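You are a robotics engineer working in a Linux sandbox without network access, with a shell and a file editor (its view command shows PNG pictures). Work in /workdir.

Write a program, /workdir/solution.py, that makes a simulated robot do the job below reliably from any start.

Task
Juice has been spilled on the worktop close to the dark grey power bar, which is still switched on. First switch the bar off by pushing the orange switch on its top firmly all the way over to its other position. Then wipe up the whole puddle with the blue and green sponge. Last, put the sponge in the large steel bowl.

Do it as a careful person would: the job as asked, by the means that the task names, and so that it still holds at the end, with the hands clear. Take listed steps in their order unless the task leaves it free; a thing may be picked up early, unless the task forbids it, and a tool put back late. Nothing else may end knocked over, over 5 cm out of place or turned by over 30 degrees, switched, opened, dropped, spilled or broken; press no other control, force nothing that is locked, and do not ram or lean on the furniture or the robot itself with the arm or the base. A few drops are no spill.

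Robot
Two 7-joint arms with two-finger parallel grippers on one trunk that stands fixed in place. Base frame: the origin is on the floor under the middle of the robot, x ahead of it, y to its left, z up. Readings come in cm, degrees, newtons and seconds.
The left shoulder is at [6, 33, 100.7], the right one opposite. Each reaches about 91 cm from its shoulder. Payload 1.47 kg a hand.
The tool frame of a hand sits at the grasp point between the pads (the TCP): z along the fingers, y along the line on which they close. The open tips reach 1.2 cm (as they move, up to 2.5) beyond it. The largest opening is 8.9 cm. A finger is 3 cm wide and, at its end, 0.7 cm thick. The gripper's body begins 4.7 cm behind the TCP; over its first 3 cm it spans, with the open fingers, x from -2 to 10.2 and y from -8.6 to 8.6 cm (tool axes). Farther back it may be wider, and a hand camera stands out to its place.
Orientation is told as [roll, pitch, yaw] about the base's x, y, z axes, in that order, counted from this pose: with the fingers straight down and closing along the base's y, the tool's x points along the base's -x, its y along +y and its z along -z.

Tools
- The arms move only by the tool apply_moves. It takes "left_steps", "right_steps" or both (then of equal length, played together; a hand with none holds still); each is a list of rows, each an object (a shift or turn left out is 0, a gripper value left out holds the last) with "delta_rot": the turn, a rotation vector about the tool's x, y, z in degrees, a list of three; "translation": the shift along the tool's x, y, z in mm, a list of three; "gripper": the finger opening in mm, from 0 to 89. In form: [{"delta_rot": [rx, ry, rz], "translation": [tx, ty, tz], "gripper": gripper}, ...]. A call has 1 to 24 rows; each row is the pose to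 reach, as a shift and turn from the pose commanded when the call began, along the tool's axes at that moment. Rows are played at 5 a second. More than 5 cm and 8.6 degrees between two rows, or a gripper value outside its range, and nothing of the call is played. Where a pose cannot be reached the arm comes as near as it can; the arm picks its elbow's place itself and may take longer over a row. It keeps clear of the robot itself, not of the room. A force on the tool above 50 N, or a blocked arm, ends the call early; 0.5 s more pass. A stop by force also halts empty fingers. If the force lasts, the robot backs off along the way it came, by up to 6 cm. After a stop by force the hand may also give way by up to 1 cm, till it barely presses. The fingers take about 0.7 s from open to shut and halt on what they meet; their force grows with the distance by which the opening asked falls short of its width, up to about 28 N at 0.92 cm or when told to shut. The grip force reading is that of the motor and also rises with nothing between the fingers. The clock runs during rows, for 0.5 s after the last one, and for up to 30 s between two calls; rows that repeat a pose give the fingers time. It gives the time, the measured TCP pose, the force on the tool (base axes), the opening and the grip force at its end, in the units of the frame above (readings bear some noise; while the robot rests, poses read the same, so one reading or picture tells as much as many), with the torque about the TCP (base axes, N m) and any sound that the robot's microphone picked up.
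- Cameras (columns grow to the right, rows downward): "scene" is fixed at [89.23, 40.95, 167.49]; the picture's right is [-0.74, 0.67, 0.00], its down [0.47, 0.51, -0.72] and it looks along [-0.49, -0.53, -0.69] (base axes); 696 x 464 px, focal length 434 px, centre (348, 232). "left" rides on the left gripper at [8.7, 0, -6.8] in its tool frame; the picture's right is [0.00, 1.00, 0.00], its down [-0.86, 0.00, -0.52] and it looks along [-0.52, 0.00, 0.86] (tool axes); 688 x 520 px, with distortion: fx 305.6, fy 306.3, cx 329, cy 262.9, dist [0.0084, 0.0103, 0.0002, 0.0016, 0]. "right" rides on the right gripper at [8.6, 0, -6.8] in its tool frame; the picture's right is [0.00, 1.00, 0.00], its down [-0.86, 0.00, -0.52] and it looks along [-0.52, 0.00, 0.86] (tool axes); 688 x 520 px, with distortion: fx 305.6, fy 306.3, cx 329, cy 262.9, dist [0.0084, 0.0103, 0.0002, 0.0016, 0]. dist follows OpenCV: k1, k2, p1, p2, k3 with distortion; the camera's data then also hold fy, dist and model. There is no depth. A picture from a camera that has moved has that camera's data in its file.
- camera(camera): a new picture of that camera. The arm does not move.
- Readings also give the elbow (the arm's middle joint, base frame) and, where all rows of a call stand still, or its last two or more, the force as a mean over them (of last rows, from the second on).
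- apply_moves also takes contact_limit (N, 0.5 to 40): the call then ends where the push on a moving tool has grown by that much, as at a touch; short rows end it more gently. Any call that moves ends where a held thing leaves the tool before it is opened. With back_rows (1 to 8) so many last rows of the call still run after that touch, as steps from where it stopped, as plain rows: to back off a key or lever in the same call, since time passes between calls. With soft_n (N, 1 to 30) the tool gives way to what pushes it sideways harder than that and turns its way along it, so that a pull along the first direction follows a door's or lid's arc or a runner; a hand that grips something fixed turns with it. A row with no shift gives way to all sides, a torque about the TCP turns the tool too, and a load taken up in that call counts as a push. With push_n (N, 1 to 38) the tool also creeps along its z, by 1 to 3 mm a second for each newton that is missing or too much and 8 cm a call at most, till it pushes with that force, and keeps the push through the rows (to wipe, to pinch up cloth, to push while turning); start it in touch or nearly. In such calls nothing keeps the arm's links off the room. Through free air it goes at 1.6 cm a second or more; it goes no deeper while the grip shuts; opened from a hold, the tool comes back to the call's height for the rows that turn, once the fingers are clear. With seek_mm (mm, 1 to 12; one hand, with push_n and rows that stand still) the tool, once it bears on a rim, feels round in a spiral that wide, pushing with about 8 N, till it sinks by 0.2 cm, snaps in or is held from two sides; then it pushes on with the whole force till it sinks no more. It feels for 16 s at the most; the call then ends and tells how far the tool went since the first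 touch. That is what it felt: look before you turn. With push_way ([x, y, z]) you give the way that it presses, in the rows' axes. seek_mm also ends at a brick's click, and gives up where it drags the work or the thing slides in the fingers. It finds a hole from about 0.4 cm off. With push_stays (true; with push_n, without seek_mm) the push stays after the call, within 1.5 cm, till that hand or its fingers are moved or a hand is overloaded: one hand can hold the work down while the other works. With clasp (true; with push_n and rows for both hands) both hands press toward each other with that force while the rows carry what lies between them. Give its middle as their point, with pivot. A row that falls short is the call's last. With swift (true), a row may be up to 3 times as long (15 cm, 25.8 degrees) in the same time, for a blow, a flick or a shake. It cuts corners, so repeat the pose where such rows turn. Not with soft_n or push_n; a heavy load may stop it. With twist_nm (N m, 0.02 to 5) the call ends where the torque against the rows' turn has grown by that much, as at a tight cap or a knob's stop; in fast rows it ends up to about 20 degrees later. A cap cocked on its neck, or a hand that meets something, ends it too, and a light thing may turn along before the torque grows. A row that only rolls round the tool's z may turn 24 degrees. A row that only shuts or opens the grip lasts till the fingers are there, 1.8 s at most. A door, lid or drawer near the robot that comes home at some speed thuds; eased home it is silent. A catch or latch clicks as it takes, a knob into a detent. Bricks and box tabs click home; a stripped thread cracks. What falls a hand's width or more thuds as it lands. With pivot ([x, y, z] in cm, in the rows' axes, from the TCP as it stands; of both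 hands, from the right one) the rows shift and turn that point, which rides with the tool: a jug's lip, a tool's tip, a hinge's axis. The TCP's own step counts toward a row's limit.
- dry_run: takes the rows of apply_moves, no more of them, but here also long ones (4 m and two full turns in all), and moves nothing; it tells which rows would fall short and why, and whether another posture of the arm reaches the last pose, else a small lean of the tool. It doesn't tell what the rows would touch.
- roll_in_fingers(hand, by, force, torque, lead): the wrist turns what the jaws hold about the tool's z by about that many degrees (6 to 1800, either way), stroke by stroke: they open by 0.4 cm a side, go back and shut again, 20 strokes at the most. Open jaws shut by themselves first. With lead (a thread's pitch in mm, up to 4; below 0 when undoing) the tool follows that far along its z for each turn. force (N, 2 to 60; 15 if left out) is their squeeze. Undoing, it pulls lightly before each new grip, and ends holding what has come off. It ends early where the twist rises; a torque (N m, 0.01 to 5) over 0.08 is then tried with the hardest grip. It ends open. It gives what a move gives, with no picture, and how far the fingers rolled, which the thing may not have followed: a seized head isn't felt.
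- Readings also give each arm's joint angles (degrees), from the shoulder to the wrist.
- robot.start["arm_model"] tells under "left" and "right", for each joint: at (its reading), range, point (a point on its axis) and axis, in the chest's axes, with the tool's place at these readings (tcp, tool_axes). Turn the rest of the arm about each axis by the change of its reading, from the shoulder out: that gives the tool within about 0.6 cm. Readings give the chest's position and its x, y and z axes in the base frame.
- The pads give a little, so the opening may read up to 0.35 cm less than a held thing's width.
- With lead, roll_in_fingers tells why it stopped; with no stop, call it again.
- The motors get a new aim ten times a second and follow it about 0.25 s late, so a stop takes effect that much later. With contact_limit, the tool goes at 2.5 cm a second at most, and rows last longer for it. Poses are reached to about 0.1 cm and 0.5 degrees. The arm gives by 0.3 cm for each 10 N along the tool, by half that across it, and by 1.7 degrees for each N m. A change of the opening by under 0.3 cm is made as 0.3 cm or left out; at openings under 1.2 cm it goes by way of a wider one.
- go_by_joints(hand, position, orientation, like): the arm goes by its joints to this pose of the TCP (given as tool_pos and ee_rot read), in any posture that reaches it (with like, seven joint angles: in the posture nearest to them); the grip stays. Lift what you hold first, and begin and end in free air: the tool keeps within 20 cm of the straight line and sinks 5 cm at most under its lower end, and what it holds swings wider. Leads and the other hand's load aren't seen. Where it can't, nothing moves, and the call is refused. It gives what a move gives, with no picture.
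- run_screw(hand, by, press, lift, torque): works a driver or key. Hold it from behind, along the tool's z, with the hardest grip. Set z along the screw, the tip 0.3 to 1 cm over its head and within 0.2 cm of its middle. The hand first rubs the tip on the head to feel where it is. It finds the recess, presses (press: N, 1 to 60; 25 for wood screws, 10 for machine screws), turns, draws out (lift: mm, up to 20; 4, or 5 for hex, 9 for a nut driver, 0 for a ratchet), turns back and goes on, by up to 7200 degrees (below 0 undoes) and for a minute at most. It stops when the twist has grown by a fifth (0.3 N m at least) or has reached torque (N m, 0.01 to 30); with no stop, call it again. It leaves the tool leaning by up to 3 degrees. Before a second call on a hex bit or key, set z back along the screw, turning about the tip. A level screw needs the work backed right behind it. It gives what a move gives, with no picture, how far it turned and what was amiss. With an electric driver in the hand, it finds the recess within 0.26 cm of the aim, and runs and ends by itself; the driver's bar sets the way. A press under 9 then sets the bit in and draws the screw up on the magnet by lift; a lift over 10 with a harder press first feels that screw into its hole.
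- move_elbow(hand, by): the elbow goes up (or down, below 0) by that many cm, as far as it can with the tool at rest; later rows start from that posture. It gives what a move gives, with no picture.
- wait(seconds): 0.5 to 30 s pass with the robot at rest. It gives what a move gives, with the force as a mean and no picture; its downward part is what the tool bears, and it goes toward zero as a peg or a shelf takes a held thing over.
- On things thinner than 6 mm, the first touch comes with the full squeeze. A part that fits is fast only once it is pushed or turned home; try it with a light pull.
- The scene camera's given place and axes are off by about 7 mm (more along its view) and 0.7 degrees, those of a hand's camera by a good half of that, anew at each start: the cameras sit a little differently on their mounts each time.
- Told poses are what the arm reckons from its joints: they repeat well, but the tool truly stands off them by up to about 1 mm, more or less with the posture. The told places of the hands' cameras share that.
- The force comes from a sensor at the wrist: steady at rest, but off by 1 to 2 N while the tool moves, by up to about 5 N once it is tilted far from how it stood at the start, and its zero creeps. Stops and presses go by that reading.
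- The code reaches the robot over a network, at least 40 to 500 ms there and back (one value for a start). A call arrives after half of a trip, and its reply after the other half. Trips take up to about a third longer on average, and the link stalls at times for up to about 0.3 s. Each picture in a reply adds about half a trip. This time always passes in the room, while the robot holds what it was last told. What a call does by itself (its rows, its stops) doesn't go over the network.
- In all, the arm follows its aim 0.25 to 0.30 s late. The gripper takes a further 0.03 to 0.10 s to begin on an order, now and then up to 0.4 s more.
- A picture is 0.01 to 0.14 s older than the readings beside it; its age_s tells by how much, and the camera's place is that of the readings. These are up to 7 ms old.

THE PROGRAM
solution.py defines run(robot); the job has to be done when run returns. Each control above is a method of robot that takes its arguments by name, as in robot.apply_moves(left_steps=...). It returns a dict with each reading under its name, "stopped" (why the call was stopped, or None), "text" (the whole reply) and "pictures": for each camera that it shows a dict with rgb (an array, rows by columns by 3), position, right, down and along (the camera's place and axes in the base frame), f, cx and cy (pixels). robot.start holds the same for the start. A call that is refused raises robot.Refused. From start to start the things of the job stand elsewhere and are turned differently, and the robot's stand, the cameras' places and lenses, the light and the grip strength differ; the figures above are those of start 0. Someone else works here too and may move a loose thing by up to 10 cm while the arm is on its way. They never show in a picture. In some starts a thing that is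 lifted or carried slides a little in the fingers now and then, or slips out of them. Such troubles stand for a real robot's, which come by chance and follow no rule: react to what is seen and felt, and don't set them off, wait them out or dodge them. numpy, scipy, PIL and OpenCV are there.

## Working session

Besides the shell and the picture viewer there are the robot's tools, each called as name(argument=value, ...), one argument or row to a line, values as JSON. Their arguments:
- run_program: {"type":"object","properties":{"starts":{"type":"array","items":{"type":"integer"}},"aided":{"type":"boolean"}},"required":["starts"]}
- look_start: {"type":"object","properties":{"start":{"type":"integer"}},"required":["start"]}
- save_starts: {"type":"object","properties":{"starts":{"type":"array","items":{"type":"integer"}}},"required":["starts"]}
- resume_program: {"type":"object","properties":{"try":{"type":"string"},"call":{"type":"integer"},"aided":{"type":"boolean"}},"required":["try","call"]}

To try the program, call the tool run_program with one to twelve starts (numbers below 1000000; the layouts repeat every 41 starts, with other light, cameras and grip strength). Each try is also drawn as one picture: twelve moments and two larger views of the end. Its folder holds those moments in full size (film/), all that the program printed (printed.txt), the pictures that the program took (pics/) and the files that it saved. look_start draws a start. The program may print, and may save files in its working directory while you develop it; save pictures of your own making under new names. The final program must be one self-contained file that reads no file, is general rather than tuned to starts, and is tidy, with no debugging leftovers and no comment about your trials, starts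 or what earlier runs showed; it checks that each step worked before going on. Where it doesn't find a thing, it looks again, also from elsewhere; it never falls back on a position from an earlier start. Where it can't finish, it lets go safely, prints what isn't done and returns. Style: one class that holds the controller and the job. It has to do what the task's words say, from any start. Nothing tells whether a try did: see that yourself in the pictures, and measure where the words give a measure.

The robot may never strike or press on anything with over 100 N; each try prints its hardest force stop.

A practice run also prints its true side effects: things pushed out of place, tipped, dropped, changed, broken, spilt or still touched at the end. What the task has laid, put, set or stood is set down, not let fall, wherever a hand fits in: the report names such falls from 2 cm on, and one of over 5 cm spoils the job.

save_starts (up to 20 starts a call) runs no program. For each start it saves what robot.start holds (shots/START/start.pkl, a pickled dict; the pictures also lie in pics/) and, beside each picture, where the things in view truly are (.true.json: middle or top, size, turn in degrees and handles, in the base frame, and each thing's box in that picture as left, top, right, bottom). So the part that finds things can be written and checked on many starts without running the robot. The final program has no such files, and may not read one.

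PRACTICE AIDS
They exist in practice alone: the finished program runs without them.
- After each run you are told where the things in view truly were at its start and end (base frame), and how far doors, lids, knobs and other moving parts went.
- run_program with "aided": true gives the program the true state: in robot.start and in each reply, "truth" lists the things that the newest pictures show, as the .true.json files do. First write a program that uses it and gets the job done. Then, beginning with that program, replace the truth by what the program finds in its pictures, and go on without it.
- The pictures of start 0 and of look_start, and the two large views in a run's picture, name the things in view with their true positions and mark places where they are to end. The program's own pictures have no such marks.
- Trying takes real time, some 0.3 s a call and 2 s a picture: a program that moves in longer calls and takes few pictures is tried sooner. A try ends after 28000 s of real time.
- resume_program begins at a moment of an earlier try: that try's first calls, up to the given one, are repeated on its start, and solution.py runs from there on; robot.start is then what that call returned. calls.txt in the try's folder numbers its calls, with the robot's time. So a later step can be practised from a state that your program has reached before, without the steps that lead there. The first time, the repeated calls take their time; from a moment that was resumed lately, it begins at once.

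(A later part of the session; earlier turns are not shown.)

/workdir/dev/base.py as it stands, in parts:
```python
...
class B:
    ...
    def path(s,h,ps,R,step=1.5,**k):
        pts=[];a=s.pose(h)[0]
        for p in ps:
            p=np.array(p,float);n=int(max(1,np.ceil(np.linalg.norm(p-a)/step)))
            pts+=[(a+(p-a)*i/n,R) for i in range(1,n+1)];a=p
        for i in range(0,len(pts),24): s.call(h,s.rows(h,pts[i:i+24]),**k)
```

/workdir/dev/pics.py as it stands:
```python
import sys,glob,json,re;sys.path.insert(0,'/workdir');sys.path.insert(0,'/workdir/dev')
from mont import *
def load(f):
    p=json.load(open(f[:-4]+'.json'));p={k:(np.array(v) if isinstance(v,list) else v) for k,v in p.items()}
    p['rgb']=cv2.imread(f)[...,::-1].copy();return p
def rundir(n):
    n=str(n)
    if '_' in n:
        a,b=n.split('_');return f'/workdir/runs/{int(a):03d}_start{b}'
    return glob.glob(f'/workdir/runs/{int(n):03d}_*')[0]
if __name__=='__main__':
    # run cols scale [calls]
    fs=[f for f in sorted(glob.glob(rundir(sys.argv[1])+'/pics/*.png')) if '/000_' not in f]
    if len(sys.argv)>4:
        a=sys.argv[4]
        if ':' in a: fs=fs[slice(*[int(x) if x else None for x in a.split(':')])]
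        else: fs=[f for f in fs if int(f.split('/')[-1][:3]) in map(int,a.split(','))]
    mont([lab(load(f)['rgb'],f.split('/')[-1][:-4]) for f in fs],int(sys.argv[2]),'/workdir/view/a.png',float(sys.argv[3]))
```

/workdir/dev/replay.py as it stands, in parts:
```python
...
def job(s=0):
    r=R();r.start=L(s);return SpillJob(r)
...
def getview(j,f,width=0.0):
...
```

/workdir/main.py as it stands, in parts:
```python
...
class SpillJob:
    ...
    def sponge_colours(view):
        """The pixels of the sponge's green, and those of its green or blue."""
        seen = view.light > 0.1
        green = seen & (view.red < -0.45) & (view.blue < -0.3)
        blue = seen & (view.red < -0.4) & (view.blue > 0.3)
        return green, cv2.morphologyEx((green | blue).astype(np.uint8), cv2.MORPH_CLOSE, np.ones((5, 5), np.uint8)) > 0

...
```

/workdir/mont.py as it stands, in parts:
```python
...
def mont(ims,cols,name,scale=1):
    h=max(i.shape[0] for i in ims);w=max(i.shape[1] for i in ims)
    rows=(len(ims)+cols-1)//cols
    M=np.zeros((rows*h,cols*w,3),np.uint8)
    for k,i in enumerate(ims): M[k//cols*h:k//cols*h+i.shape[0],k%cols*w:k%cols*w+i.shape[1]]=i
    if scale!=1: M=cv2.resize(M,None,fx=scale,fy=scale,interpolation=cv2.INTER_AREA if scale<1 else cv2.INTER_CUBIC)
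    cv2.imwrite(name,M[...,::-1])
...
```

run_program(
  starts=[51,52,53,55,56,58,59,60,24,57,63,62],
  aided=true,
)

```text
start 51: the program ran to its end; ended at 187 s after 111 calls; force stops 0; side effects: none; picture: runs/019_start51/film.png
truly, at the start (base frame, cm): power bar switch middle [65.3, 15.3, 93.9], slid to 1.0 (shut 0.0, open 1.0); sponge middle [48.9, -7.9, 91.6]; steel mixing bowl middle [54.7, -30.6, 96.2], turned 174.0 degrees; cards drawer middle [53.5, 32.7, 97.5], slid to 0.0 (shut 0.0, open 10.0); headers drawer middle [53.5, 32.7, 92.0], slid to 0.0 (shut 0.0, open 10.0); boards drawer middle [53.5, 41.0, 97.5], slid to 0.0 (shut 0.0, open 10.0); parts chest middle [53.0, 41.0, 95.6], turned 90.0 degrees; system master stick middle [62.6, 23.7, 90.4], turned 102.0 degrees; heat sinks drawer middle [53.5, 41.0, 92.0], slid to 0.0 (shut 0.0, open 10.0)
truly, at the end (base frame, cm): power bar switch middle [65.3, 14.3, 93.9], slid to 0.0 (shut 0.0, open 1.0); sponge middle [55.0, -31.1, 92.0]; steel mixing bowl middle [54.7, -30.6, 96.2], turned 174.0 degrees; boards drawer middle [53.5, 41.0, 97.5], slid to 0.0 (shut 0.0, open 10.0); cards drawer middle [53.5, 32.7, 97.5], slid to 0.0 (shut 0.0, open 10.0); parts chest middle [53.0, 41.0, 95.6], turned 90.0 degrees; cells drawer middle [53.5, 49.3, 97.5], slid to 0.0 (shut 0.0, open 10.0); heat sinks drawer middle [53.5, 41.0, 92.0], slid to 0.0 (shut 0.0, open 10.0); headers drawer middle [53.5, 32.7, 92.0], slid to 0.0 (shut 0.0, open 10.0); system master stick middle [62.6, 23.7, 90.4], turned 102.0 degrees; small monitor middle [70.7, -56.6, 95.0], turned 93.0 degrees; fan rotor middle [73.4, 58.3, 96.0], turned to -0.0 degrees (shut -10000000.0, open 10000000.0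); fume fan middle [74.0, 58.0, 95.3], turned 65.0 degrees; pin header middle [79.2, -45.7, 90.3], turned 96.0 degrees; cell charger middle [80.0, 34.5, 91.1], turned 90.0 degrees; socket header middle [79.4, -46.8, 90.3], turned 96.0 degrees
truly, parts that move: power bar switch slides from 0 (shut) to 10 (open) mm: 10 at the start, -0 to 10 on the way, 0 at the end; cards drawer slides from 0 (shut) to 100 (open) mm: 0 at the start, 0 to 0 on the way, 0 at the end; headers drawer slides from 0 (shut) to 100 (open) mm: 0 at the start, 0 to 0 on the way, 0 at the end; boards drawer slides from 0 (shut) to 100 (open) mm: 0 at the start, 0 to 0 on the way, 0 at the end; heat sinks drawer slides from 0 (shut) to 100 (open) mm: 0 at the start, 0 to 0 on the way, 0 at the end; cells drawer slides from 0 (shut) to 100 (open) mm: 0 at the start, 0 to 0 on the way, 0 at the end; write button slides from 0 (shut) to 1 (open) mm: -0 at the start, -0 to -0 on the way, -0 at the end; back charger bay spring slides from 0 (shut) to 2 (open) mm: -0 at the start, -0 to -0 on the way, -0 at the end
FAULT ('drop', 'rub', 0, 0.6)
sponge [48.7 -8.2] 8 (9.5, 6.5, 3.2) 0.4 true ([48.9, -7.9, 91.6], 93.2)
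DROP at [50.  -0.1 95.9 29.6 24. ]
sponge [50.5  0.1] 29 (9.5, 6.5, 3.2) 0.3 true ([50.6, 0.3, 91.6], 93.2)
lowered True [ 54.7 -31.2  94.2   2.1   8.1] 93.70787810642047
sponge [ 54.8 -31.3] 2 (9.5, 6.5, 3.2) 0.1 true ([55.0, -31.1, 92.0], 93.7)
The job is done.

start 52: the program ran to its end; ended at 191 s after 123 calls; force stops 0; side effects: none; picture: runs/019_start52/film.png
truly, at the start (base frame, cm): power bar switch middle [65.3, 15.3, 93.9], slid to 1.0 (shut 0.0, open 1.0); sponge middle [54.7, 2.1, 91.6]; steel mixing bowl middle [50.5, -28.3, 96.2], turned 11.0 degrees; parts chest middle [53.0, 41.0, 95.6], turned 90.0 degrees
truly, at the end (base frame, cm): power bar switch middle [65.3, 14.3, 93.9], slid to 0.0 (shut 0.0, open 1.0); sponge middle [50.5, -27.9, 92.0]; steel mixing bowl middle [50.5, -28.3, 96.2], turned 11.0 degrees; cards drawer middle [53.5, 32.7, 97.5], slid to 0.0 (shut 0.0, open 10.0); parts chest middle [53.0, 41.0, 95.6], turned 90.0 degrees; system master stick middle [62.6, 23.8, 90.4], turned 102.0 degrees; small monitor middle [70.7, -56.6, 95.0], turned 93.0 degrees; monitor stand middle [70.1, -57.2, 93.4], turned 93.0 degrees; pin header middle [79.2, -43.3, 90.3], turned 96.0 degrees
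truly, parts that move: power bar switch slides from 0 (shut) to 10 (open) mm: 10 at the start, -0 to 10 on the way, 0 at the end; cards drawer slides from 0 (shut) to 100 (open) mm: 0 at the start, 0 to 0 on the way, 0 at the end; headers drawer slides from 0 (shut) to 100 (open) mm: 0 at the start, 0 to 0 on the way, 0 at the end; write button slides from 0 (shut) to 1 (open) mm: -0 at the start, -0 to -0 on the way, -0 at the end; boards drawer slides from 0 (shut) to 100 (open) mm: 0 at the start, 0 to 0 on the way, 0 at the end; heat sinks drawer slides from 0 (shut) to 100 (open) mm: 0 at the start, 0 to 0 on the way, 0 at the end; back charger bay spring slides from 0 (shut) to 2 (open) mm: -0 at the start, -0 to -0 on the way, -0 at the end; front charger bay spring slides from 0 (shut) to 2 (open) mm: -0 at the start, -0 to -0 on the way, -0 at the end
FAULT ('dropup', 'rub', 3, 0.5)
sponge [54.8  2.4] 6 (9.5, 6.5, 3.2) 0.3 true ([54.7, 2.1, 91.6], 93.2)
DROP at [52.1 17.7 93.2 46.6  8. ]
sponge [51.9 17.9] 46 (9.5, 6.5, 3.2) 0.5 true ([51.9, 17.6, 91.6], 93.2)
lowered True [ 50.2 -28.   94.5   6.2  24. ] 93.93109552002836
sponge [ 50.7 -27.7] 6 (9.5, 6.5, 3.2) 0.1 true ([50.5, -27.9, 92.0], 93.6)
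The job is done.

start 53: the program ran to its end; ended at 154 s after 109 calls; force stops 0; side effects: none; picture: runs/019_start53/film.png
truly, at the start (base frame, cm): power bar switch middle [65.3, 20.3, 93.9], slid to 1.0 (shut 0.0, open 1.0); sponge middle [47.0, 4.9, 91.6]; steel mixing bowl middle [54.1, -26.5, 96.2], turned -172.0 degrees
truly, at the end (base frame, cm): power bar switch middle [65.3, 19.3, 93.9], slid to -0.0 (shut 0.0, open 1.0); sponge middle [54.2, -26.0, 92.0]; steel mixing bowl middle [54.1, -26.5, 96.2], turned -172.0 degrees; cards drawer middle [53.5, 37.7, 97.5], slid to 0.0 (shut 0.0, open 10.0); boards drawer middle [53.5, 46.0, 97.5], slid to 0.0 (shut 0.0, open 10.0); parts chest middle [53.0, 46.0, 95.6], turned 90.0 degrees; cells drawer middle [53.5, 54.3, 97.5], slid to 0.0 (shut 0.0, open 10.0); headers drawer middle [53.5, 37.7, 92.0], slid to 0.0 (shut 0.0, open 10.0); heat sinks drawer middle [53.5, 46.0, 92.0], slid to 0.0 (shut 0.0, open 10.0); sticks drawer middle [53.5, 54.3, 92.0], slid to 0.0 (shut 0.0, open 10.0); system master stick middle [62.6, 28.7, 90.4], turned 102.0 degrees; small monitor middle [70.7, -51.6, 95.0], turned 93.0 degrees; fan rotor middle [73.4, 63.3, 96.0], turned to -0.0 degrees (shut -10000000.0, open 10000000.0); black wide plug middle [69.3, 14.0, 91.2], turned 90.0 degrees; card writer middle [78.5, 30.0, 91.0], turned 90.0 degrees; fume fan middle [74.0, 63.0, 95.3], turned 65.0 degrees
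truly, parts that move: power bar switch slides from 0 (shut) to 10 (open) mm: 10 at the start, -0 to 10 on the way, -0 at the end; cards drawer slides from 0 (shut) to 100 (open) mm: 0 at the start, 0 to 0 on the way, 0 at the end; headers drawer slides from 0 (shut) to 100 (open) mm: 0 at the start, 0 to 0 on the way, 0 at the end; boards drawer slides from 0 (shut) to 100 (open) mm: 0 at the start, 0 to 0 on the way, 0 at the end; heat sinks drawer slides from 0 (shut) to 100 (open) mm: 0 at the start, 0 to 0 on the way, 0 at the end; cells drawer slides from 0 (shut) to 100 (open) mm: 0 at the start, 0 to 0 on the way, 0 at the end; sticks drawer slides from 0 (shut) to 100 (open) mm: 0 at the start, 0 to 0 on the way, 0 at the end; write button slides from 0 (shut) to 1 (open) mm: -0 at the start, -0 to -0 on the way, -0 at the end
FAULT ('drop', 'stow', 0, 0.4)
sponge [47.   5.4] 149 (9.5, 6.5, 3.2) 0.8 true ([47.0, 4.9, 91.6], 93.2)
DROP at [ 51.   -1.4 108.8  45.5  16. ]
sponge [51.4  0.4] 44 (9.5, 6.5, 3.2) 0.8 true ([51.4, -0.2, 91.6], 93.2)
lowered True [ 54.6 -25.8  94.2  38.5   7.6] 93.70787810642047
sponge [ 54.5 -25.5] 39 (9.5, 6.5, 3.2) 0.4 true ([54.2, -26.0, 92.0], 93.7)
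The job is done.

start 55: the program ran to its end; ended at 184 s after 146 calls; force stops 0; side effects: sponge was dropped, not set down; sponge was let fall 13 cm into its place; picture: runs/019_start55/film.png
truly, at the start (base frame, cm): power bar switch middle [60.3, 15.3, 93.9], slid to 1.0 (shut 0.0, open 1.0); sponge middle [50.3, -1.9, 91.6]; steel mixing bowl middle [51.1, -25.0, 96.2], turned -1.0 degrees; cards drawer middle [48.5, 32.7, 97.5], slid to 0.0 (shut 0.0, open 10.0); white wide plug middle [64.3, 3.0, 91.2], turned 90.0 degrees; memory card middle [51.7, 31.1, 96.1], turned 85.0 degrees; memory card middle [51.7, 34.3, 96.1], turned 89.0 degrees; boards drawer middle [48.5, 41.0, 97.5], slid to 0.0 (shut 0.0, open 10.0); black wide plug middle [64.3, 9.0, 91.2], turned 90.0 degrees; headers drawer middle [48.5, 32.7, 92.0], slid to 0.0 (shut 0.0, open 10.0)
truly, at the end (base frame, cm): power bar switch middle [60.3, 14.3, 93.9], slid to 0.0 (shut 0.0, open 1.0); sponge middle [51.1, -25.5, 92.0]; steel mixing bowl middle [51.1, -25.0, 96.2], turned -1.0 degrees; boards drawer middle [48.5, 41.0, 97.5], slid to 0.0 (shut 0.0, open 10.0); cards drawer middle [48.5, 32.7, 97.5], slid to 0.0 (shut 0.0, open 10.0); parts chest middle [48.0, 41.0, 95.6], turned 90.0 degrees; red controller board middle [50.1, 39.4, 96.2], turned 93.0 degrees; memory card middle [51.7, 34.3, 96.1], turned 89.0 degrees; memory card middle [51.7, 31.1, 96.1], turned 85.0 degrees; heat sinks drawer middle [48.5, 41.0, 92.0], slid to 0.0 (shut 0.0, open 10.0); headers drawer middle [48.5, 32.7, 92.0], slid to 0.0 (shut 0.0, open 10.0); heat sink middle [51.9, 39.4, 90.9], turned 90.0 degrees; pin header middle [50.3, 33.5, 90.8], turned 91.0 degrees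; socket header middle [50.3, 31.9, 90.8], turned 89.0 degrees; system master stick middle [57.6, 23.7, 90.4], turned 102.0 degrees; small monitor middle [65.7, -56.6, 95.0], turned 93.0 degrees
truly, parts that move: power bar switch slides from 0 (shut) to 10 (open) mm: 10 at the start, -0 to 10 on the way, 0 at the end; cards drawer slides from 0 (shut) to 100 (open) mm: 0 at the start, 0 to 0 on the way, 0 at the end; boards drawer slides from 0 (shut) to 100 (open) mm: 0 at the start, 0 to 0 on the way, 0 at the end; headers drawer slides from 0 (shut) to 100 (open) mm: 0 at the start, 0 to 0 on the way, 0 at the end; write button slides from 0 (shut) to 1 (open) mm: -0 at the start, -0 to -0 on the way, -0 at the end; back charger bay spring slides from 0 (shut) to 2 (open) mm: -0 at the start, -0 to -0 on the way, -0 at the end; heat sinks drawer slides from 0 (shut) to 100 (open) mm: 0 at the start, 0 to 0 on the way, 0 at the end; monitor standby button slides from 0 (shut) to 1 (open) mm: -0 at the start, -0 to -0 on the way, -0 at the end
FAULT ('drop', 'stow', 0, 0.7)
sponge [50.2 -1.6] 48 (9.5, 6.5, 3.2) 0.1 true ([50.3, -1.9, 91.6], 93.2)
DROP at [ 49.4 -15.6 108.7  26.3   8. ]
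sponge [ 48.3 -26.7] 125 (6.5, 3.2, 9.5) 3.2 true ([51.1, -25.5, 92.0], 93.6)
sponge [ 49.3 -27.6] 8 (6.5, 3.2, 9.5) 6.4 true ([51.1, -25.5, 92.0], 93.6)
sponge [ 47.5 -26.4] 110 (6.5, 3.2, 9.5) 6.0 true ([51.1, -25.5, 92.0], 93.6)
sponge [ 49.  -27.5] 9 (6.5, 3.2, 9.5) 6.6 true ([51.1, -25.5, 92.0], 93.6)
sponge [ 46.5 -26.1] 72 (6.5, 3.2, 9.5) 6.6 true ([51.1, -25.5, 92.0], 93.6)
sponge [ 48.3 -27.3] 21 (6.5, 3.2, 9.5) 6.4 true ([51.1, -25.5, 92.0], 93.6)
sponge [ 48.  -26.6] 133 (9.5, 6.5, 3.2) 4.4 true ([51.1, -25.5, 92.0], 93.6)
Stopped: there is no room to take the sponge
Not done: put the sponge in the bowl

start 56: the program ran to its end; ended at 177 s after 111 calls; force stops 0; side effects: sponge was dropped, not set down; sponge was let fall 14 cm into its place; picture: runs/019_start56/film.png
truly, at the start (base frame, cm): power bar switch middle [70.3, 15.3, 93.9], slid to 1.0 (shut 0.0, open 1.0); sponge middle [47.0, -8.4, 91.6]; steel mixing bowl middle [54.8, -41.2, 96.2], turned 170.0 degrees
truly, at the end (base frame, cm): power bar switch middle [70.3, 14.3, 93.9], slid to -0.0 (shut 0.0, open 1.0); sponge middle [54.8, -40.8, 92.0]; steel mixing bowl middle [54.8, -41.2, 96.2], turned 170.0 degrees; cards drawer middle [58.5, 32.7, 97.5], slid to 0.0 (shut 0.0, open 10.0); parts chest middle [58.0, 41.0, 95.6], turned 90.0 degrees; memory card middle [61.7, 34.3, 96.1], turned 89.0 degrees; memory card middle [61.7, 31.1, 96.1], turned 85.0 degrees; headers drawer middle [58.5, 32.7, 92.0], slid to 0.0 (shut 0.0, open 10.0); pin header middle [60.3, 30.3, 90.8], turned 87.0 degrees; system master stick middle [67.6, 23.7, 90.4], turned 102.0 degrees; small monitor middle [75.7, -56.6, 95.0], turned 93.0 degrees; monitor stand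 middle [75.1, -57.3, 93.4], turned 93.0 degrees
truly, parts that move: power bar switch slides from 0 (shut) to 10 (open) mm: 10 at the start, -0 to 10 on the way, -0 at the end; cards drawer slides from 0 (shut) to 100 (open) mm: 0 at the start, 0 to 0 on the way, 0 at the end; headers drawer slides from 0 (shut) to 100 (open) mm: 0 at the start, 0 to 0 on the way, 0 at the end; write button slides from 0 (shut) to 1 (open) mm: -0 at the start, -0 to -0 on the way, -0 at the end; boards drawer slides from 0 (shut) to 100 (open) mm: 0 at the start, 0 to 0 on the way, 0 at the end; back charger bay spring slides from 0 (shut) to 2 (open) mm: -0 at the start, -0 to -0 on the way, -0 at the end; front charger bay spring slides from 0 (shut) to 2 (open) mm: -0 at the start, -0 to -0 on the way, -0 at the end; heat sinks drawer slides from 0 (shut) to 100 (open) mm: 0 at the start, 0 to 0 on the way, 0 at the end
FAULT ('drop', 'stow', 0, 1.0)
sponge [47.1 -8.1] 161 (9.5, 6.5, 3.2) 0.5 true ([47.0, -8.4, 91.6], 93.2)
DROP at [ 54.8 -38.1 108.8  -5.4  12. ]
sponge [ 54.3 -39.9] 170 (9.5, 6.5, 3.2) 0.1 true ([54.1, -39.9, 92.4], 94.5)
lowered True [ 54.5 -40.7  94.1 -38.8   8.2] 93.70787810642047
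sponge [ 54.9 -40.7] 140 (9.5, 6.5, 3.2) 0.2 true ([54.8, -40.8, 92.0], 93.6)
The job is done.

start 58: the program ran to its end; ended at 166 s after 91 calls; force stops 0; side effects: none; picture: runs/019_start58/film.png
truly, at the start (base frame, cm): power bar switch middle [65.3, 15.3, 93.9], slid to 1.0 (shut 0.0, open 1.0); sponge middle [46.5, -0.4, 91.6]; steel mixing bowl middle [58.0, -26.0, 96.2], turned -90.0 degrees
truly, at the end (base frame, cm): power bar switch middle [65.3, 14.3, 93.9], slid to -0.0 (shut 0.0, open 1.0); sponge middle [57.3, -19.0, 94.3]; steel mixing bowl middle [56.9, -24.3, 96.2], turned -99.0 degrees; parts chest middle [53.0, 41.0, 95.6], turned 90.0 degrees; system master stick middle [62.6, 23.8, 90.4], turned 102.0 degrees; small monitor middle [70.7, -56.6, 95.0], turned 93.0 degrees; monitor stand middle [70.1, -57.2, 93.4], turned 93.0 degrees; pin header middle [79.2, -43.3, 90.3], turned 96.0 degrees; socket header middle [79.5, -46.8, 90.3], turned 96.0 degrees
truly, parts that move: power bar switch slides from 0 (shut) to 10 (open) mm: 10 at the start, -0 to 10 on the way, -0 at the end; cards drawer slides from 0 (shut) to 100 (open) mm: 0 at the start, 0 to 0 on the way, 0 at the end; headers drawer slides from 0 (shut) to 100 (open) mm: 0 at the start, 0 to 0 on the way, 0 at the end; boards drawer slides from 0 (shut) to 100 (open) mm: 0 at the start, 0 to 0 on the way, 0 at the end; write button slides from 0 (shut) to 1 (open) mm: -0 at the start, -0 to -0 on the way, -0 at the end; heat sinks drawer slides from 0 (shut) to 100 (open) mm: 0 at the start, 0 to 0 on the way, 0 at the end; back charger bay spring slides from 0 (shut) to 2 (open) mm: -0 at the start, -0 to -0 on the way, -0 at the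 end; front charger bay spring slides from 0 (shut) to 2 (open) mm: -0 at the start, -0 to -0 on the way, -0 at the end
FAULT ('bowl',)
sponge [46.5 -0.9] 145 (9.5, 6.5, 3.2) 0.3 true ([46.5, -0.4, 91.6], 93.2)
lowered True [ 57.4 -18.4  95.   45.5   7.9] 93.70787810642047
sponge [ 57.3 -20.2] 45 (9.5, 6.5, 3.2) 1.0 true ([57.3, -19.0, 94.3], 98.3)
The job is done.

start 59: the program ran to its end; ended at 133 s after 94 calls; force stops 0; side effects: none; picture: runs/019_start59/film.png
truly, at the start (base frame, cm): power bar switch middle [65.3, 10.3, 93.9], slid to 1.0 (shut 0.0, open 1.0); sponge middle [43.1, -6.6, 91.6]; steel mixing bowl middle [52.6, -34.3, 96.2], turned -22.0 degrees; cards drawer middle [53.5, 27.7, 97.5], slid to 0.0 (shut 0.0, open 10.0)
truly, at the end (base frame, cm): power bar switch middle [65.3, 9.3, 93.9], slid to 0.0 (shut 0.0, open 1.0); sponge middle [53.7, -33.5, 92.4]; steel mixing bowl middle [52.6, -34.3, 96.2], turned -22.0 degrees; parts chest middle [53.0, 36.0, 95.6], turned 90.0 degrees; cards drawer middle [53.5, 27.7, 97.5], slid to 0.0 (shut 0.0, open 10.0); memory card middle [56.7, 29.3, 96.1], turned 89.0 degrees; memory card middle [56.7, 26.1, 96.1], turned 85.0 degrees; headers drawer middle [53.5, 27.7, 92.0], slid to 0.0 (shut 0.0, open 10.0); system master stick middle [62.6, 18.7, 90.4], turned 102.0 degrees; small monitor middle [70.7, -61.6, 95.0], turned 93.0 degrees; monitor stand middle [70.1, -62.3, 93.4], turned 93.0 degrees
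truly, parts that move: power bar switch slides from 0 (shut) to 10 (open) mm: 10 at the start, -0 to 10 on the way, 0 at the end; cards drawer slides from 0 (shut) to 100 (open) mm: 0 at the start, 0 to 0 on the way, 0 at the end; headers drawer slides from 0 (shut) to 100 (open) mm: 0 at the start, 0 to 0 on the way, 0 at the end; write button slides from 0 (shut) to 1 (open) mm: -0 at the start, -0 to -0 on the way, -0 at the end; boards drawer slides from 0 (shut) to 100 (open) mm: 0 at the start, 0 to 0 on the way, 0 at the end; heat sinks drawer slides from 0 (shut) to 100 (open) mm: 0 at the start, 0 to 0 on the way, 0 at the end; back charger bay spring slides from 0 (shut) to 2 (open) mm: -0 at the start, -0 to -0 on the way, -0 at the end; front charger bay spring slides from 0 (shut) to 2 (open) mm: -0 at the start, -0 to -0 on the way, -0 at the end
FAULT ('sponge',)
sponge [42.6 -6.4] 13 (9.5, 6.5, 3.2) 0.3 true ([43.1, -6.6, 91.6], 93.2)
sponge [42.7 -6.1] 13 (9.5, 6.5, 3.2) 0.3 true ([43.1, -6.6, 91.6], 93.2)
lowered True [ 53.4 -33.6  94.3  29.1   7.9] 93.70787810642047
sponge [ 53.4 -33. ] 29 (9.5, 6.5, 3.2) 0.4 true ([53.7, -33.5, 92.4], 94.5)
The job is done.

start 60: the program ran to its end; ended at 160 s after 88 calls; force stops 0; side effects: none; picture: runs/019_start60/film.png
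truly, at the start (base frame, cm): power bar switch middle [65.3, 15.3, 93.9], slid to 1.0 (shut 0.0, open 1.0); sponge middle [42.2, -1.7, 91.6]; steel mixing bowl middle [52.2, -29.6, 96.2], turned 117.0 degrees
truly, at the end (base frame, cm): power bar switch middle [65.3, 14.3, 93.9], slid to 0.0 (shut 0.0, open 1.0); sponge middle [53.1, -29.8, 92.2]; steel mixing bowl middle [52.2, -29.6, 96.2], turned 117.0 degrees; boards drawer middle [53.5, 41.0, 97.5], slid to 0.0 (shut 0.0, open 10.0); cards drawer middle [53.5, 32.7, 97.5], slid to 0.0 (shut 0.0, open 10.0); parts chest middle [53.0, 41.0, 95.6], turned 90.0 degrees; memory card middle [56.7, 34.3, 96.1], turned 89.0 degrees; heat sinks drawer middle [53.5, 41.0, 92.0], slid to 0.0 (shut 0.0, open 10.0); headers drawer middle [53.5, 32.7, 92.0], slid to 0.0 (shut 0.0, open 10.0); system master stick middle [62.6, 23.8, 90.4], turned 102.0 degrees; small monitor middle [70.7, -56.6, 95.0], turned 93.0 degrees; monitor stand middle [70.1, -57.2, 93.4], turned 93.0 degrees; pin header middle [79.2, -43.3, 90.3], turned 96.0 degrees; socket header middle [79.5, -46.8, 90.3], turned 96.0 degrees
truly, parts that move: power bar switch slides from 0 (shut) to 10 (open) mm: 10 at the start, -0 to 10 on the way, 0 at the end; cards drawer slides from 0 (shut) to 100 (open) mm: 0 at the start, 0 to 0 on the way, 0 at the end; headers drawer slides from 0 (shut) to 100 (open) mm: 0 at the start, 0 to 0 on the way, 0 at the end; boards drawer slides from 0 (shut) to 100 (open) mm: 0 at the start, 0 to 0 on the way, 0 at the end; heat sinks drawer slides from 0 (shut) to 100 (open) mm: 0 at the start, 0 to 0 on the way, 0 at the end; write button slides from 0 (shut) to 1 (open) mm: -0 at the start, -0 to -0 on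 the way, -0 at the end; back charger bay spring slides from 0 (shut) to 2 (open) mm: -0 at the start, -0 to -0 on the way, -0 at the end; front charger bay spring slides from 0 (shut) to 2 (open) mm: -0 at the start, -0 to -0 on the way, -0 at the end
FAULT ('high',)
sponge [42.5 -2. ] 72 (9.5, 6.5, 3.2) 0.4 true ([42.2, -1.7, 91.6], 93.2)
lowered True [ 53.2 -29.8  95.5   3.9   8.1] 93.70787810642047
sponge [ 53.1 -30.2] 4 (9.5, 6.5, 3.2) 0.2 true ([53.1, -29.8, 92.2], 94.0)
The job is done.

start 24: the program ran to its end; ended at 213 s after 145 calls; force stops 0; side effects: none; picture: runs/019_start24/film.png
truly, at the start (base frame, cm): power bar switch middle [70.3, 15.3, 93.9], slid to 1.0 (shut 0.0, open 1.0); sponge middle [63.4, 2.5, 91.6]; steel mixing bowl middle [59.6, -31.2, 96.2], turned -84.0 degrees; cards drawer middle [58.5, 32.7, 97.5], slid to 0.0 (shut 0.0, open 10.0); memory card middle [61.7, 31.1, 96.1], turned 85.0 degrees; parts chest middle [58.0, 41.0, 95.6], turned 90.0 degrees
truly, at the end (base frame, cm): power bar switch middle [70.3, 14.3, 93.9], slid to -0.0 (shut 0.0, open 1.0); sponge middle [60.3, -31.9, 92.2]; steel mixing bowl middle [59.6, -31.2, 96.2], turned -84.0 degrees; parts chest middle [58.0, 41.0, 95.6], turned 90.0 degrees; cards drawer middle [58.5, 32.7, 97.5], slid to 0.0 (shut 0.0, open 10.0); memory card middle [61.7, 31.1, 96.1], turned 85.0 degrees; system master stick middle [67.6, 23.7, 90.4], turned 102.0 degrees; small monitor middle [75.7, -56.6, 95.0], turned 93.0 degrees; monitor stand middle [75.1, -57.3, 93.4], turned 93.0 degrees
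truly, parts that move: power bar switch slides from 0 (shut) to 10 (open) mm: 10 at the start, -0 to 10 on the way, -0 at the end; cards drawer slides from 0 (shut) to 100 (open) mm: 0 at the start, 0 to 0 on the way, 0 at the end; headers drawer slides from 0 (shut) to 100 (open) mm: 0 at the start, 0 to 0 on the way, 0 at the end; boards drawer slides from 0 (shut) to 100 (open) mm: 0 at the start, 0 to 0 on the way, 0 at the end; write button slides from 0 (shut) to 1 (open) mm: -0 at the start, -0 to -0 on the way, -0 at the end; heat sinks drawer slides from 0 (shut) to 100 (open) mm: 0 at the start, 0 to 0 on the way, 0 at the end; back charger bay spring slides from 0 (shut) to 2 (open) mm: -0 at the start, -0 to -0 on the way, -0 at the end; front charger bay spring slides from 0 (shut) to 2 (open) mm: -0 at the start, -0 to -0 on the way, -0 at the end
FAULT ('end',)
sponge [63.5  2.7] 7 (9.5, 6.5, 3.2) 0.1 true ([63.4, 2.5, 91.6], 93.4)
sponge [63.3  2.9] 4 (9.5, 6.5, 3.2) 0.1 true ([63.2, 2.8, 91.6], 93.2)
sponge [56.9  3.4] 6 (9.5, 6.5, 3.2) 0.2 true ([56.8, 3.3, 91.6], 93.2)
lowered True [ 60.1 -31.9  94.2 -28.6  12.1] 93.7828457405423
sponge [ 60.4 -31.8] 150 (9.5, 6.5, 3.2) 0.5 true ([60.3, -31.9, 92.2], 94.1)
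The job is done.

start 57: the program ran to its end; ended at 135 s after 82 calls; force stops 0; side effects: none; picture: runs/019_start57/film.png
truly, at the start (base frame, cm): power bar switch middle [60.3, 15.3, 93.9], slid to 1.0 (shut 0.0, open 1.0); sponge middle [57.2, -5.1, 91.7]; steel mixing bowl middle [54.5, -28.6, 96.2], turned 62.0 degrees; cards drawer middle [48.5, 32.7, 97.5], slid to 0.0 (shut 0.0, open 10.0)
truly, at the end (base frame, cm): sponge middle [56.5, -5.3, 91.7]; steel mixing bowl middle [54.5, -28.6, 96.2], turned 62.0 degrees; boards drawer middle [48.5, 41.0, 97.5], slid to 0.0 (shut 0.0, open 10.0); cards drawer middle [48.5, 32.7, 97.5], slid to 0.0 (shut 0.0, open 10.0); parts chest middle [48.0, 41.0, 95.6], turned 90.0 degrees; cells drawer middle [48.5, 49.3, 97.5], slid to 0.0 (shut 0.0, open 10.0); heat sinks drawer middle [48.5, 41.0, 92.0], slid to 0.0 (shut 0.0, open 10.0); headers drawer middle [48.5, 32.7, 92.0], slid to 0.0 (shut 0.0, open 10.0); sticks drawer middle [48.5, 49.3, 92.0], slid to 0.0 (shut 0.0, open 10.0); system master stick middle [57.6, 23.7, 90.4], turned 102.0 degrees; small monitor middle [65.7, -56.6, 95.0], turned 93.0 degrees; fan rotor middle [68.4, 58.3, 96.0], turned to -0.0 degrees (shut -10000000.0, open 10000000.0); monitor stand middle [65.1, -57.3, 93.4], turned 93.0 degrees; fume fan middle [69.0, 58.0, 95.3], turned 65.0 degrees; pin header middle [74.2, -45.7, 90.3], turned 96.0 degrees; cell charger middle [75.0, 34.5, 91.1], turned 90.0 degrees
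truly, parts that move: power bar switch slides from 0 (shut) to 10 (open) mm: 10 at the start, -0 to 10 on the way, 0 at the end; cards drawer slides from 0 (shut) to 100 (open) mm: 0 at the start, 0 to 0 on the way, 0 at the end; headers drawer slides from 0 (shut) to 100 (open) mm: 0 at the start, 0 to 0 on the way, 0 at the end; boards drawer slides from 0 (shut) to 100 (open) mm: 0 at the start, 0 to 0 on the way, 0 at the end; heat sinks drawer slides from 0 (shut) to 100 (open) mm: 0 at the start, 0 to 0 on the way, 0 at the end; cells drawer slides from 0 (shut) to 100 (open) mm: 0 at the start, 0 to 0 on the way, 0 at the end; sticks drawer slides from 0 (shut) to 100 (open) mm: 0 at the start, 0 to 0 on the way, 0 at the end; write button slides from 0 (shut) to 1 (open) mm: -0 at the start, -0 to -0 on the way, -0 at the end
FAULT ('raise',)
sponge [56.8 -4.6] 100 (9.5, 6.5, 3.2) 0.1 true ([57.2, -5.1, 91.7], 93.4)
Stopped: test
lowered True [56.5 -5.3 93.6 99.5  8. ] 93.20787810642047
Not done: put the sponge in the bowl

start 63: the program ran to its end; ended at 132 s after 87 calls; force stops 0; side effects: sponge was dropped, not set down; sponge was let fall 14 cm into its place; picture: runs/019_start63/film.png
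truly, at the start (base frame, cm): power bar switch middle [70.3, 15.3, 93.9], slid to 1.0 (shut 0.0, open 1.0); sponge middle [60.8, -0.6, 91.6]; steel mixing bowl middle [59.9, -24.9, 96.2], turned -176.0 degrees; boards drawer middle [58.5, 41.0, 97.5], slid to 0.0 (shut 0.0, open 10.0); parts chest middle [58.0, 41.0, 95.6], turned 90.0 degrees
truly, at the end (base frame, cm): power bar switch middle [70.3, 14.3, 93.9], slid to -0.0 (shut 0.0, open 1.0); sponge middle [61.1, -27.8, 93.0]; steel mixing bowl middle [59.9, -24.9, 96.2], turned -176.0 degrees; boards drawer middle [58.5, 41.0, 97.5], slid to 0.0 (shut 0.0, open 10.0); cards drawer middle [58.5, 32.7, 97.5], slid to 0.0 (shut 0.0, open 10.0); parts chest middle [58.0, 41.0, 95.6], turned 90.0 degrees; memory card middle [61.7, 31.1, 96.1], turned 85.0 degrees; headers drawer middle [58.5, 32.7, 92.0], slid to 0.0 (shut 0.0, open 10.0); system master stick middle [67.6, 23.7, 90.4], turned 102.0 degrees; small monitor middle [75.7, -56.6, 95.0], turned 93.0 degrees; monitor stand middle [75.1, -57.3, 93.4], turned 93.0 degrees
truly, parts that move: power bar switch slides from 0 (shut) to 10 (open) mm: 10 at the start, -0 to 10 on the way, -0 at the end; boards drawer slides from 0 (shut) to 100 (open) mm: 0 at the start, 0 to 0 on the way, 0 at the end; cards drawer slides from 0 (shut) to 100 (open) mm: 0 at the start, 0 to 0 on the way, 0 at the end; headers drawer slides from 0 (shut) to 100 (open) mm: 0 at the start, 0 to 0 on the way, 0 at the end; write button slides from 0 (shut) to 1 (open) mm: -0 at the start, -0 to -0 on the way, -0 at the end; back charger bay spring slides from 0 (shut) to 2 (open) mm: -0 at the start, -0 to -0 on the way, -0 at the end; front charger bay spring slides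 from 0 (shut) to 2 (open) mm: -0 at the start, -0 to -0 on the way, -0 at the end; heat sinks drawer slides from 0 (shut) to 100 (open) mm: 0 at the start, 0 to 0 on the way, 0 at the end
FAULT ('drop', 'stow', 0, 0.8)
sponge [60.8 -0.4] 108 (9.5, 6.5, 3.2) 0.7 true ([60.8, -0.6, 91.6], 93.2)
DROP at [ 58.7 -19.3 108.8  16.8  16. ]
sponge [ 60.4 -28.3] 25 (9.5, 6.5, 3.2) 5.6 true ([61.1, -27.8, 93.0], 95.6)
Stopped: there is no room to take the sponge
Not done: put the sponge in the bowl

start 62: the program ran to its end; ended at 176 s after 122 calls; force stops 0; side effects: none; picture: runs/019_start62/film.png
truly, at the start (base frame, cm): power bar switch middle [70.3, 10.3, 93.9], slid to 1.0 (shut 0.0, open 1.0); sponge middle [69.4, -13.7, 91.6]; steel mixing bowl middle [54.4, -45.8, 96.2], turned 89.0 degrees; cards drawer middle [58.5, 27.7, 97.5], slid to 0.0 (shut 0.0, open 10.0); memory card middle [61.7, 26.1, 96.1], turned 85.0 degrees; memory card middle [61.7, 29.3, 96.1], turned 89.0 degrees; headers drawer middle [58.5, 27.7, 92.0], slid to 0.0 (shut 0.0, open 10.0); boards drawer middle [58.5, 36.0, 97.5], slid to 0.0 (shut 0.0, open 10.0); parts chest middle [58.0, 36.0, 95.6], turned 90.0 degrees; red controller board middle [60.1, 34.4, 96.2], turned 93.0 degrees; system master stick middle [67.6, 18.8, 90.4], turned 102.0 degrees; black controller board middle [60.1, 37.6, 96.2], turned 88.0 degrees
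truly, at the end (base frame, cm): power bar switch middle [70.3, 9.3, 93.9], slid to -0.0 (shut 0.0, open 1.0); sponge middle [54.0, -45.1, 92.1]; steel mixing bowl middle [54.4, -45.8, 96.2], turned 89.0 degrees; boards drawer middle [58.5, 36.0, 97.5], slid to 0.0 (shut 0.0, open 10.0); parts chest middle [58.0, 36.0, 95.6], turned 90.0 degrees; black controller board middle [60.1, 37.6, 96.2], turned 88.0 degrees; red controller board middle [60.1, 34.4, 96.2], turned 93.0 degrees; cards drawer middle [58.5, 27.7, 97.5], slid to 0.0 (shut 0.0, open 10.0); heat sinks drawer middle [58.5, 36.0, 92.0], slid to 0.0 (shut 0.0, open 10.0); memory card middle [61.7, 29.3, 96.1], turned 89.0 degrees; memory card middle [61.7, 26.1, 96.1], turned 85.0 degrees; headers drawer middle [58.5, 27.7, 92.0], slid to 0.0 (shut 0.0, open 10.0); heat sink middle [61.9, 34.4, 90.9], turned 90.0 degrees; system master stick middle [67.6, 18.8, 90.4], turned 102.0 degrees; small monitor middle [75.7, -61.6, 95.0], turned 93.0 degrees
truly, parts that move: power bar switch slides from 0 (shut) to 10 (open) mm: 10 at the start, -0 to 10 on the way, -0 at the end; cards drawer slides from 0 (shut) to 100 (open) mm: 0 at the start, 0 to 0 on the way, 0 at the end; headers drawer slides from 0 (shut) to 100 (open) mm: 0 at the start, 0 to 0 on the way, 0 at the end; boards drawer slides from 0 (shut) to 100 (open) mm: 0 at the start, 0 to 0 on the way, 0 at the end; heat sinks drawer slides from 0 (shut) to 100 (open) mm: 0 at the start, 0 to 0 on the way, 0 at the end; write button slides from 0 (shut) to 1 (open) mm: -0 at the start, -0 to -0 on the way, -0 at the end; back charger bay spring slides from 0 (shut) to 2 (open) mm: -0 at the start, -0 to -0 on the way, -0 at the end; front charger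 bay spring slides from 0 (shut) to 2 (open) mm: -0 at the start, -0 to -0 on the way, -0 at the end
FAULT ('drop', 'stow', 0, 0.58)
sponge [ 69.2 -13.2] 177 (9.5, 6.5, 3.2) 0.7 true ([69.4, -13.7, 91.6], 93.2)
DROP at [ 54.3 -23.4 108.7   6.2   8. ]
sponge [ 53.1 -22.7] 9 (9.5, 6.5, 3.2) 0.8 true ([53.3, -23.2, 91.6], 93.2)
sponge [ 53.  -20.9] 9 (9.5, 6.5, 3.2) 0.8 true ([53.2, -21.4, 91.6], 93.2)
lowered True [ 53.9 -45.   94.2 -43.6   8. ] 93.70787810642047
sponge [ 54.  -44.6] 136 (9.5, 6.5, 3.2) 0.2 true ([54.0, -45.1, 92.1], 93.9)
The job is done.
```

```bash
cd /workdir && python - <<'EOF'
import sys;sys.path.insert(0,'dev')
from pics import *
out=[]
for r,n in (('19_55',None),('19_63',None),('19_56',None),('19_58',None)):
    fs=sorted(glob.glob(rundir(r)+'/pics/*_right.png'))
    print(r,[f.split('/')[-1][:3] for f in fs])
EOF
sed -n '/# DROP/,$p' runs/019_start55/trace.txt | cut -c1-200 | head -50
```

```text
19_55 ['000', '040', '043', '044', '047', '049', '052', '094', '097', '098', '101', '103', '105', '106', '109', '111', '113', '114', '117', '119', '120', '123', '131', '133', '134', '137', '139', '140', '143', '151', '153', '155', '158', '160', '161']
19_63 ['000', '040', '043', '044', '048', '050', '053', '096', '099', '101', '102']
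19_56 ['000', '041', '044', '045', '049', '051', '054', '097', '100', '102', '103', '107', '109', '111', '117', '129', '130']
19_58 ['000', '042', '045', '046', '050', '052', '055', '092', '095', '107', '108']
# DROP
  t110.9 r n4 o8.90 to[49.4,-15.6,108.7,26.3,8.0] at[49.3,-15.6,108.6] F[0.1,0.1,0.2] w8.87/0.0 E130
  t112.8 r n4 o4.42 to[49.4,-15.6,108.7,26.3,8.0] at[49.3,-15.6,108.6] F[0.1,0.1,0.1] w4.39/0.0 E130
  t114.7 r n4 o7.95 to[49.3,-15.6,108.6,26.4,8.3] at[49.3,-15.6,108.6] F[0.1,0.2,0.3] w7.92/0.0 E130
  = stow False
# pick_up
  pic scene  = find_bowl {place=[51.5,-25.5] score=0.78}
  t116.7 r n6 o0 to[45.8,-26.4,122.6,9.3,20.0] at[45.9,-26.4,122.6] F[0.2,0.2,0.3] w0.0/22.4 E129
  pic right  = find_bowl {place=[51.0,-24.8] score=0.66}
  pic scene  = find_sponge {place=[51.8,-25.8] angle=16.42 shape=(9.50,6.50,3.20) misfit=5.78}
  t118.7 r n5 o0 to[46.1,-26.7,108.6,8.9,20.0] at[46.1,-26.6,108.7] F[0.1,-0.1,1.1] w0.0/23.2 E129
  pic right  = find_sponge {place=[48.3,-26.7] angle=124.93 shape=(6.50,3.20,9.50) misfit=3.18}
  = plan_grasp {pose=[48.2,-26.5,100.2,-55.1,8.0] opening=5.55 squeeze=2.18 ahead=0.18 offset=0.00 room=2.73 merit=1.84}
# grip_sponge {pose=[48.2,-26.5,100.2,-55.1,8.0] opening=5.55 squeeze=2.18 ahead=0.18 offset=0.00 room=2.73 merit=1.84}
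  t121.8 r n9 o5.55 to[48.2,-26.5,108.5,-55.1,8.0] at[48.2,-26.5,108.5] F[0.1,-0.1,0.2] w5.61/0.1 E130
  pic scene  = find_bowl {place=[51.5,-25.2] score=0.76}
  pic right  = find_sponge None
  = grip_sponge False
  t124.6 r n9 o0 to[42.6,-27.5,108.6,8.5,20.0] at[42.6,-27.4,108.6] F[0.3,-0.2,1.0] w0.0/22.9 E127
  pic right  = find_sponge None
  t126.2 r n4 o0 to[43.0,-24.5,108.6,-21.5,20.0] at[43.0,-24.5,108.7] F[0.2,0.0,0.8] w0.0/23.2 E128
  pic right  = find_sponge {place=[49.3,-27.6] angle=8.12 shape=(6.50,3.20,9.50) misfit=6.43}
  = plan_grasp {pose=[49.2,-27.6,100.2,8.1,8.0] opening=5.55 squeeze=2.18 ahead=0.18 offset=0.00 room=2.38 merit=2.24}
# grip_sponge {pose=[49.2,-27.6,100.2,8.1,8.0] opening=5.55 squeeze=2.18 ahead=0.18 offset=0.00 room=2.38 merit=2.24}
  t128.2 r n5 o5.55 to[49.2,-27.6,108.5,8.1,8.0] at[49.1,-27.6,108.5] F[-0.3,0.1,0.0] w5.58/0.1 E130
  pic scene  = find_bowl {place=[51.5,-25.2] score=0.75}
  pic right  = find_sponge {place=[50.0,-26.7] angle=100.58 shape=(9.50,6.50,3.20) misfit=3.59}
  = grip_sponge False
  t130.1 r n2 o0 to[43.6,-28.3,108.6,7.1,20.0] at[43.6,-28.2,108.6] F[-0.1,-0.1,0.6] w0.0/23.5 E128
  pic right  = find_sponge None
  t131.7 r n4 o0 to[44.0,-25.3,108.6,-22.9,20.0] at[44.1,-25.3,108.6] F[-0.4,0.1,0.9] w0.0/22.5 E128
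  pic right  = find_sponge {place=[47.5,-26.4] angle=109.63 shape=(6.50,3.20,9.50) misfit=6.00}
  = plan_grasp {pose=[47.4,-26.3,100.2,-70.4,8.0] opening=5.55 squeeze=2.18 ahead=0.18 offset=0.00 room=2.36 merit=1.57}
# grip_sponge {pose=[47.4,-26.3,100.2,-70.4,8.0] opening=5.55 squeeze=2.18 ahead=0.18 offset=0.00 room=2.36 merit=1.57}
  t134.1 r n7 o5.55 to[47.4,-26.3,108.5,-70.4,8.0] at[47.4,-26.3,108.5] F[-0.2,0.4,0.4] w5.51/0.0 E130
  pic scene  = find_bowl {place=[51.5,-25.2] score=0.73}
  pic right  = find_sponge {place=[51.5,-25.5] angle=16.04 shape=(9.50,6.50,3.20) misfit=1.68}
  = grip_sponge False
  t137.2 r n11 o0 to[41.8,-27.3,108.6,9.0,20.0] at[41.8,-27.3,108.6] F[-0.2,0.3,0.5] w0.0/21.8 E127
  pic right  = find_sponge {place=[49.0,-27.5] angle=8.73 shape=(6.50,3.20,9.50) misfit=6.59}
  = plan_grasp None
  = plan_slide arr(2, 5)[49.0,-27.5,102.5,7.3,0.0][51.0,-25.5,102.5,7.3,0.0]
# slide_sponge arr(2, 5)[49.0,-27.5,102.5,7.3,0.0][51.0,-25.5,102.5,7.3,0.0]
  t139.6 r n3 o2.00 to[49.0,-27.5,108.5,7.3,0.0] at[48.9,-27.5,108.5] F[-0.1,0.2,0.0] w2.01/0.0 E131
  pic scene  = find_bowl {place=[51.5,-25.2] score=0.74}
  pic right  = find_sponge {place=[50.9,-26.5] angle=12.43 shape=(9.50,6.50,3.20) misfit=5.83}
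  t141.9 r n3  to[49.0,-27.5,107.0,7.3,0.0] at[49.0,-27.4,106.9] F[-0.2,0.2,0.1] w2.01/0.1 E130
  = force [-0.2,0.2,0.0]
  t147.4 r n19 c3.00 to[49.0,-27.5,101.5,7.3,0.0] at[49.0,-27.5,101.5] F[-0.4,0.2,0.1] w2.01/0.0 E130
  t148.6 r n3  to[49.0,-27.5,105.0,7.3,0.0] at[49.0,-27.5,105.0] F[-0.1,0.1,-0.2] w2.01/0.0 E130
```

```bash
cd /workdir && cat > dev/t8.py <<'EOF'
from replay import *
j=job();out=[];out2=[]
for r,n,w in (('19_55',97,0),('19_55',101,5.5),('19_55',113,5.5),('19_63',99,0),('19_56',100,0),('19_58',107,0)):
    f=rundir(r)+f'/pics/{n:03d}_right.png';v=getview(j,f,w);g,e=j.sponge_colours(v)
    im=np.clip((v.rgb/255.)**0.6*255,0,255).astype(np.uint8);out.append(lab(im[:400,100:600].copy(),f'{r} {n}'))
    im=v.rgb.copy();im[e]=(0,80,255);im[g]=(0,255,0);out2.append(im[:400,100:600])
mont(out[:3]+out2[:3]+out[3:]+out2[3:],3,'/workdir/view/a.png',0.8)
EOF
python dev/t8.py
```

```text
(no output)
```

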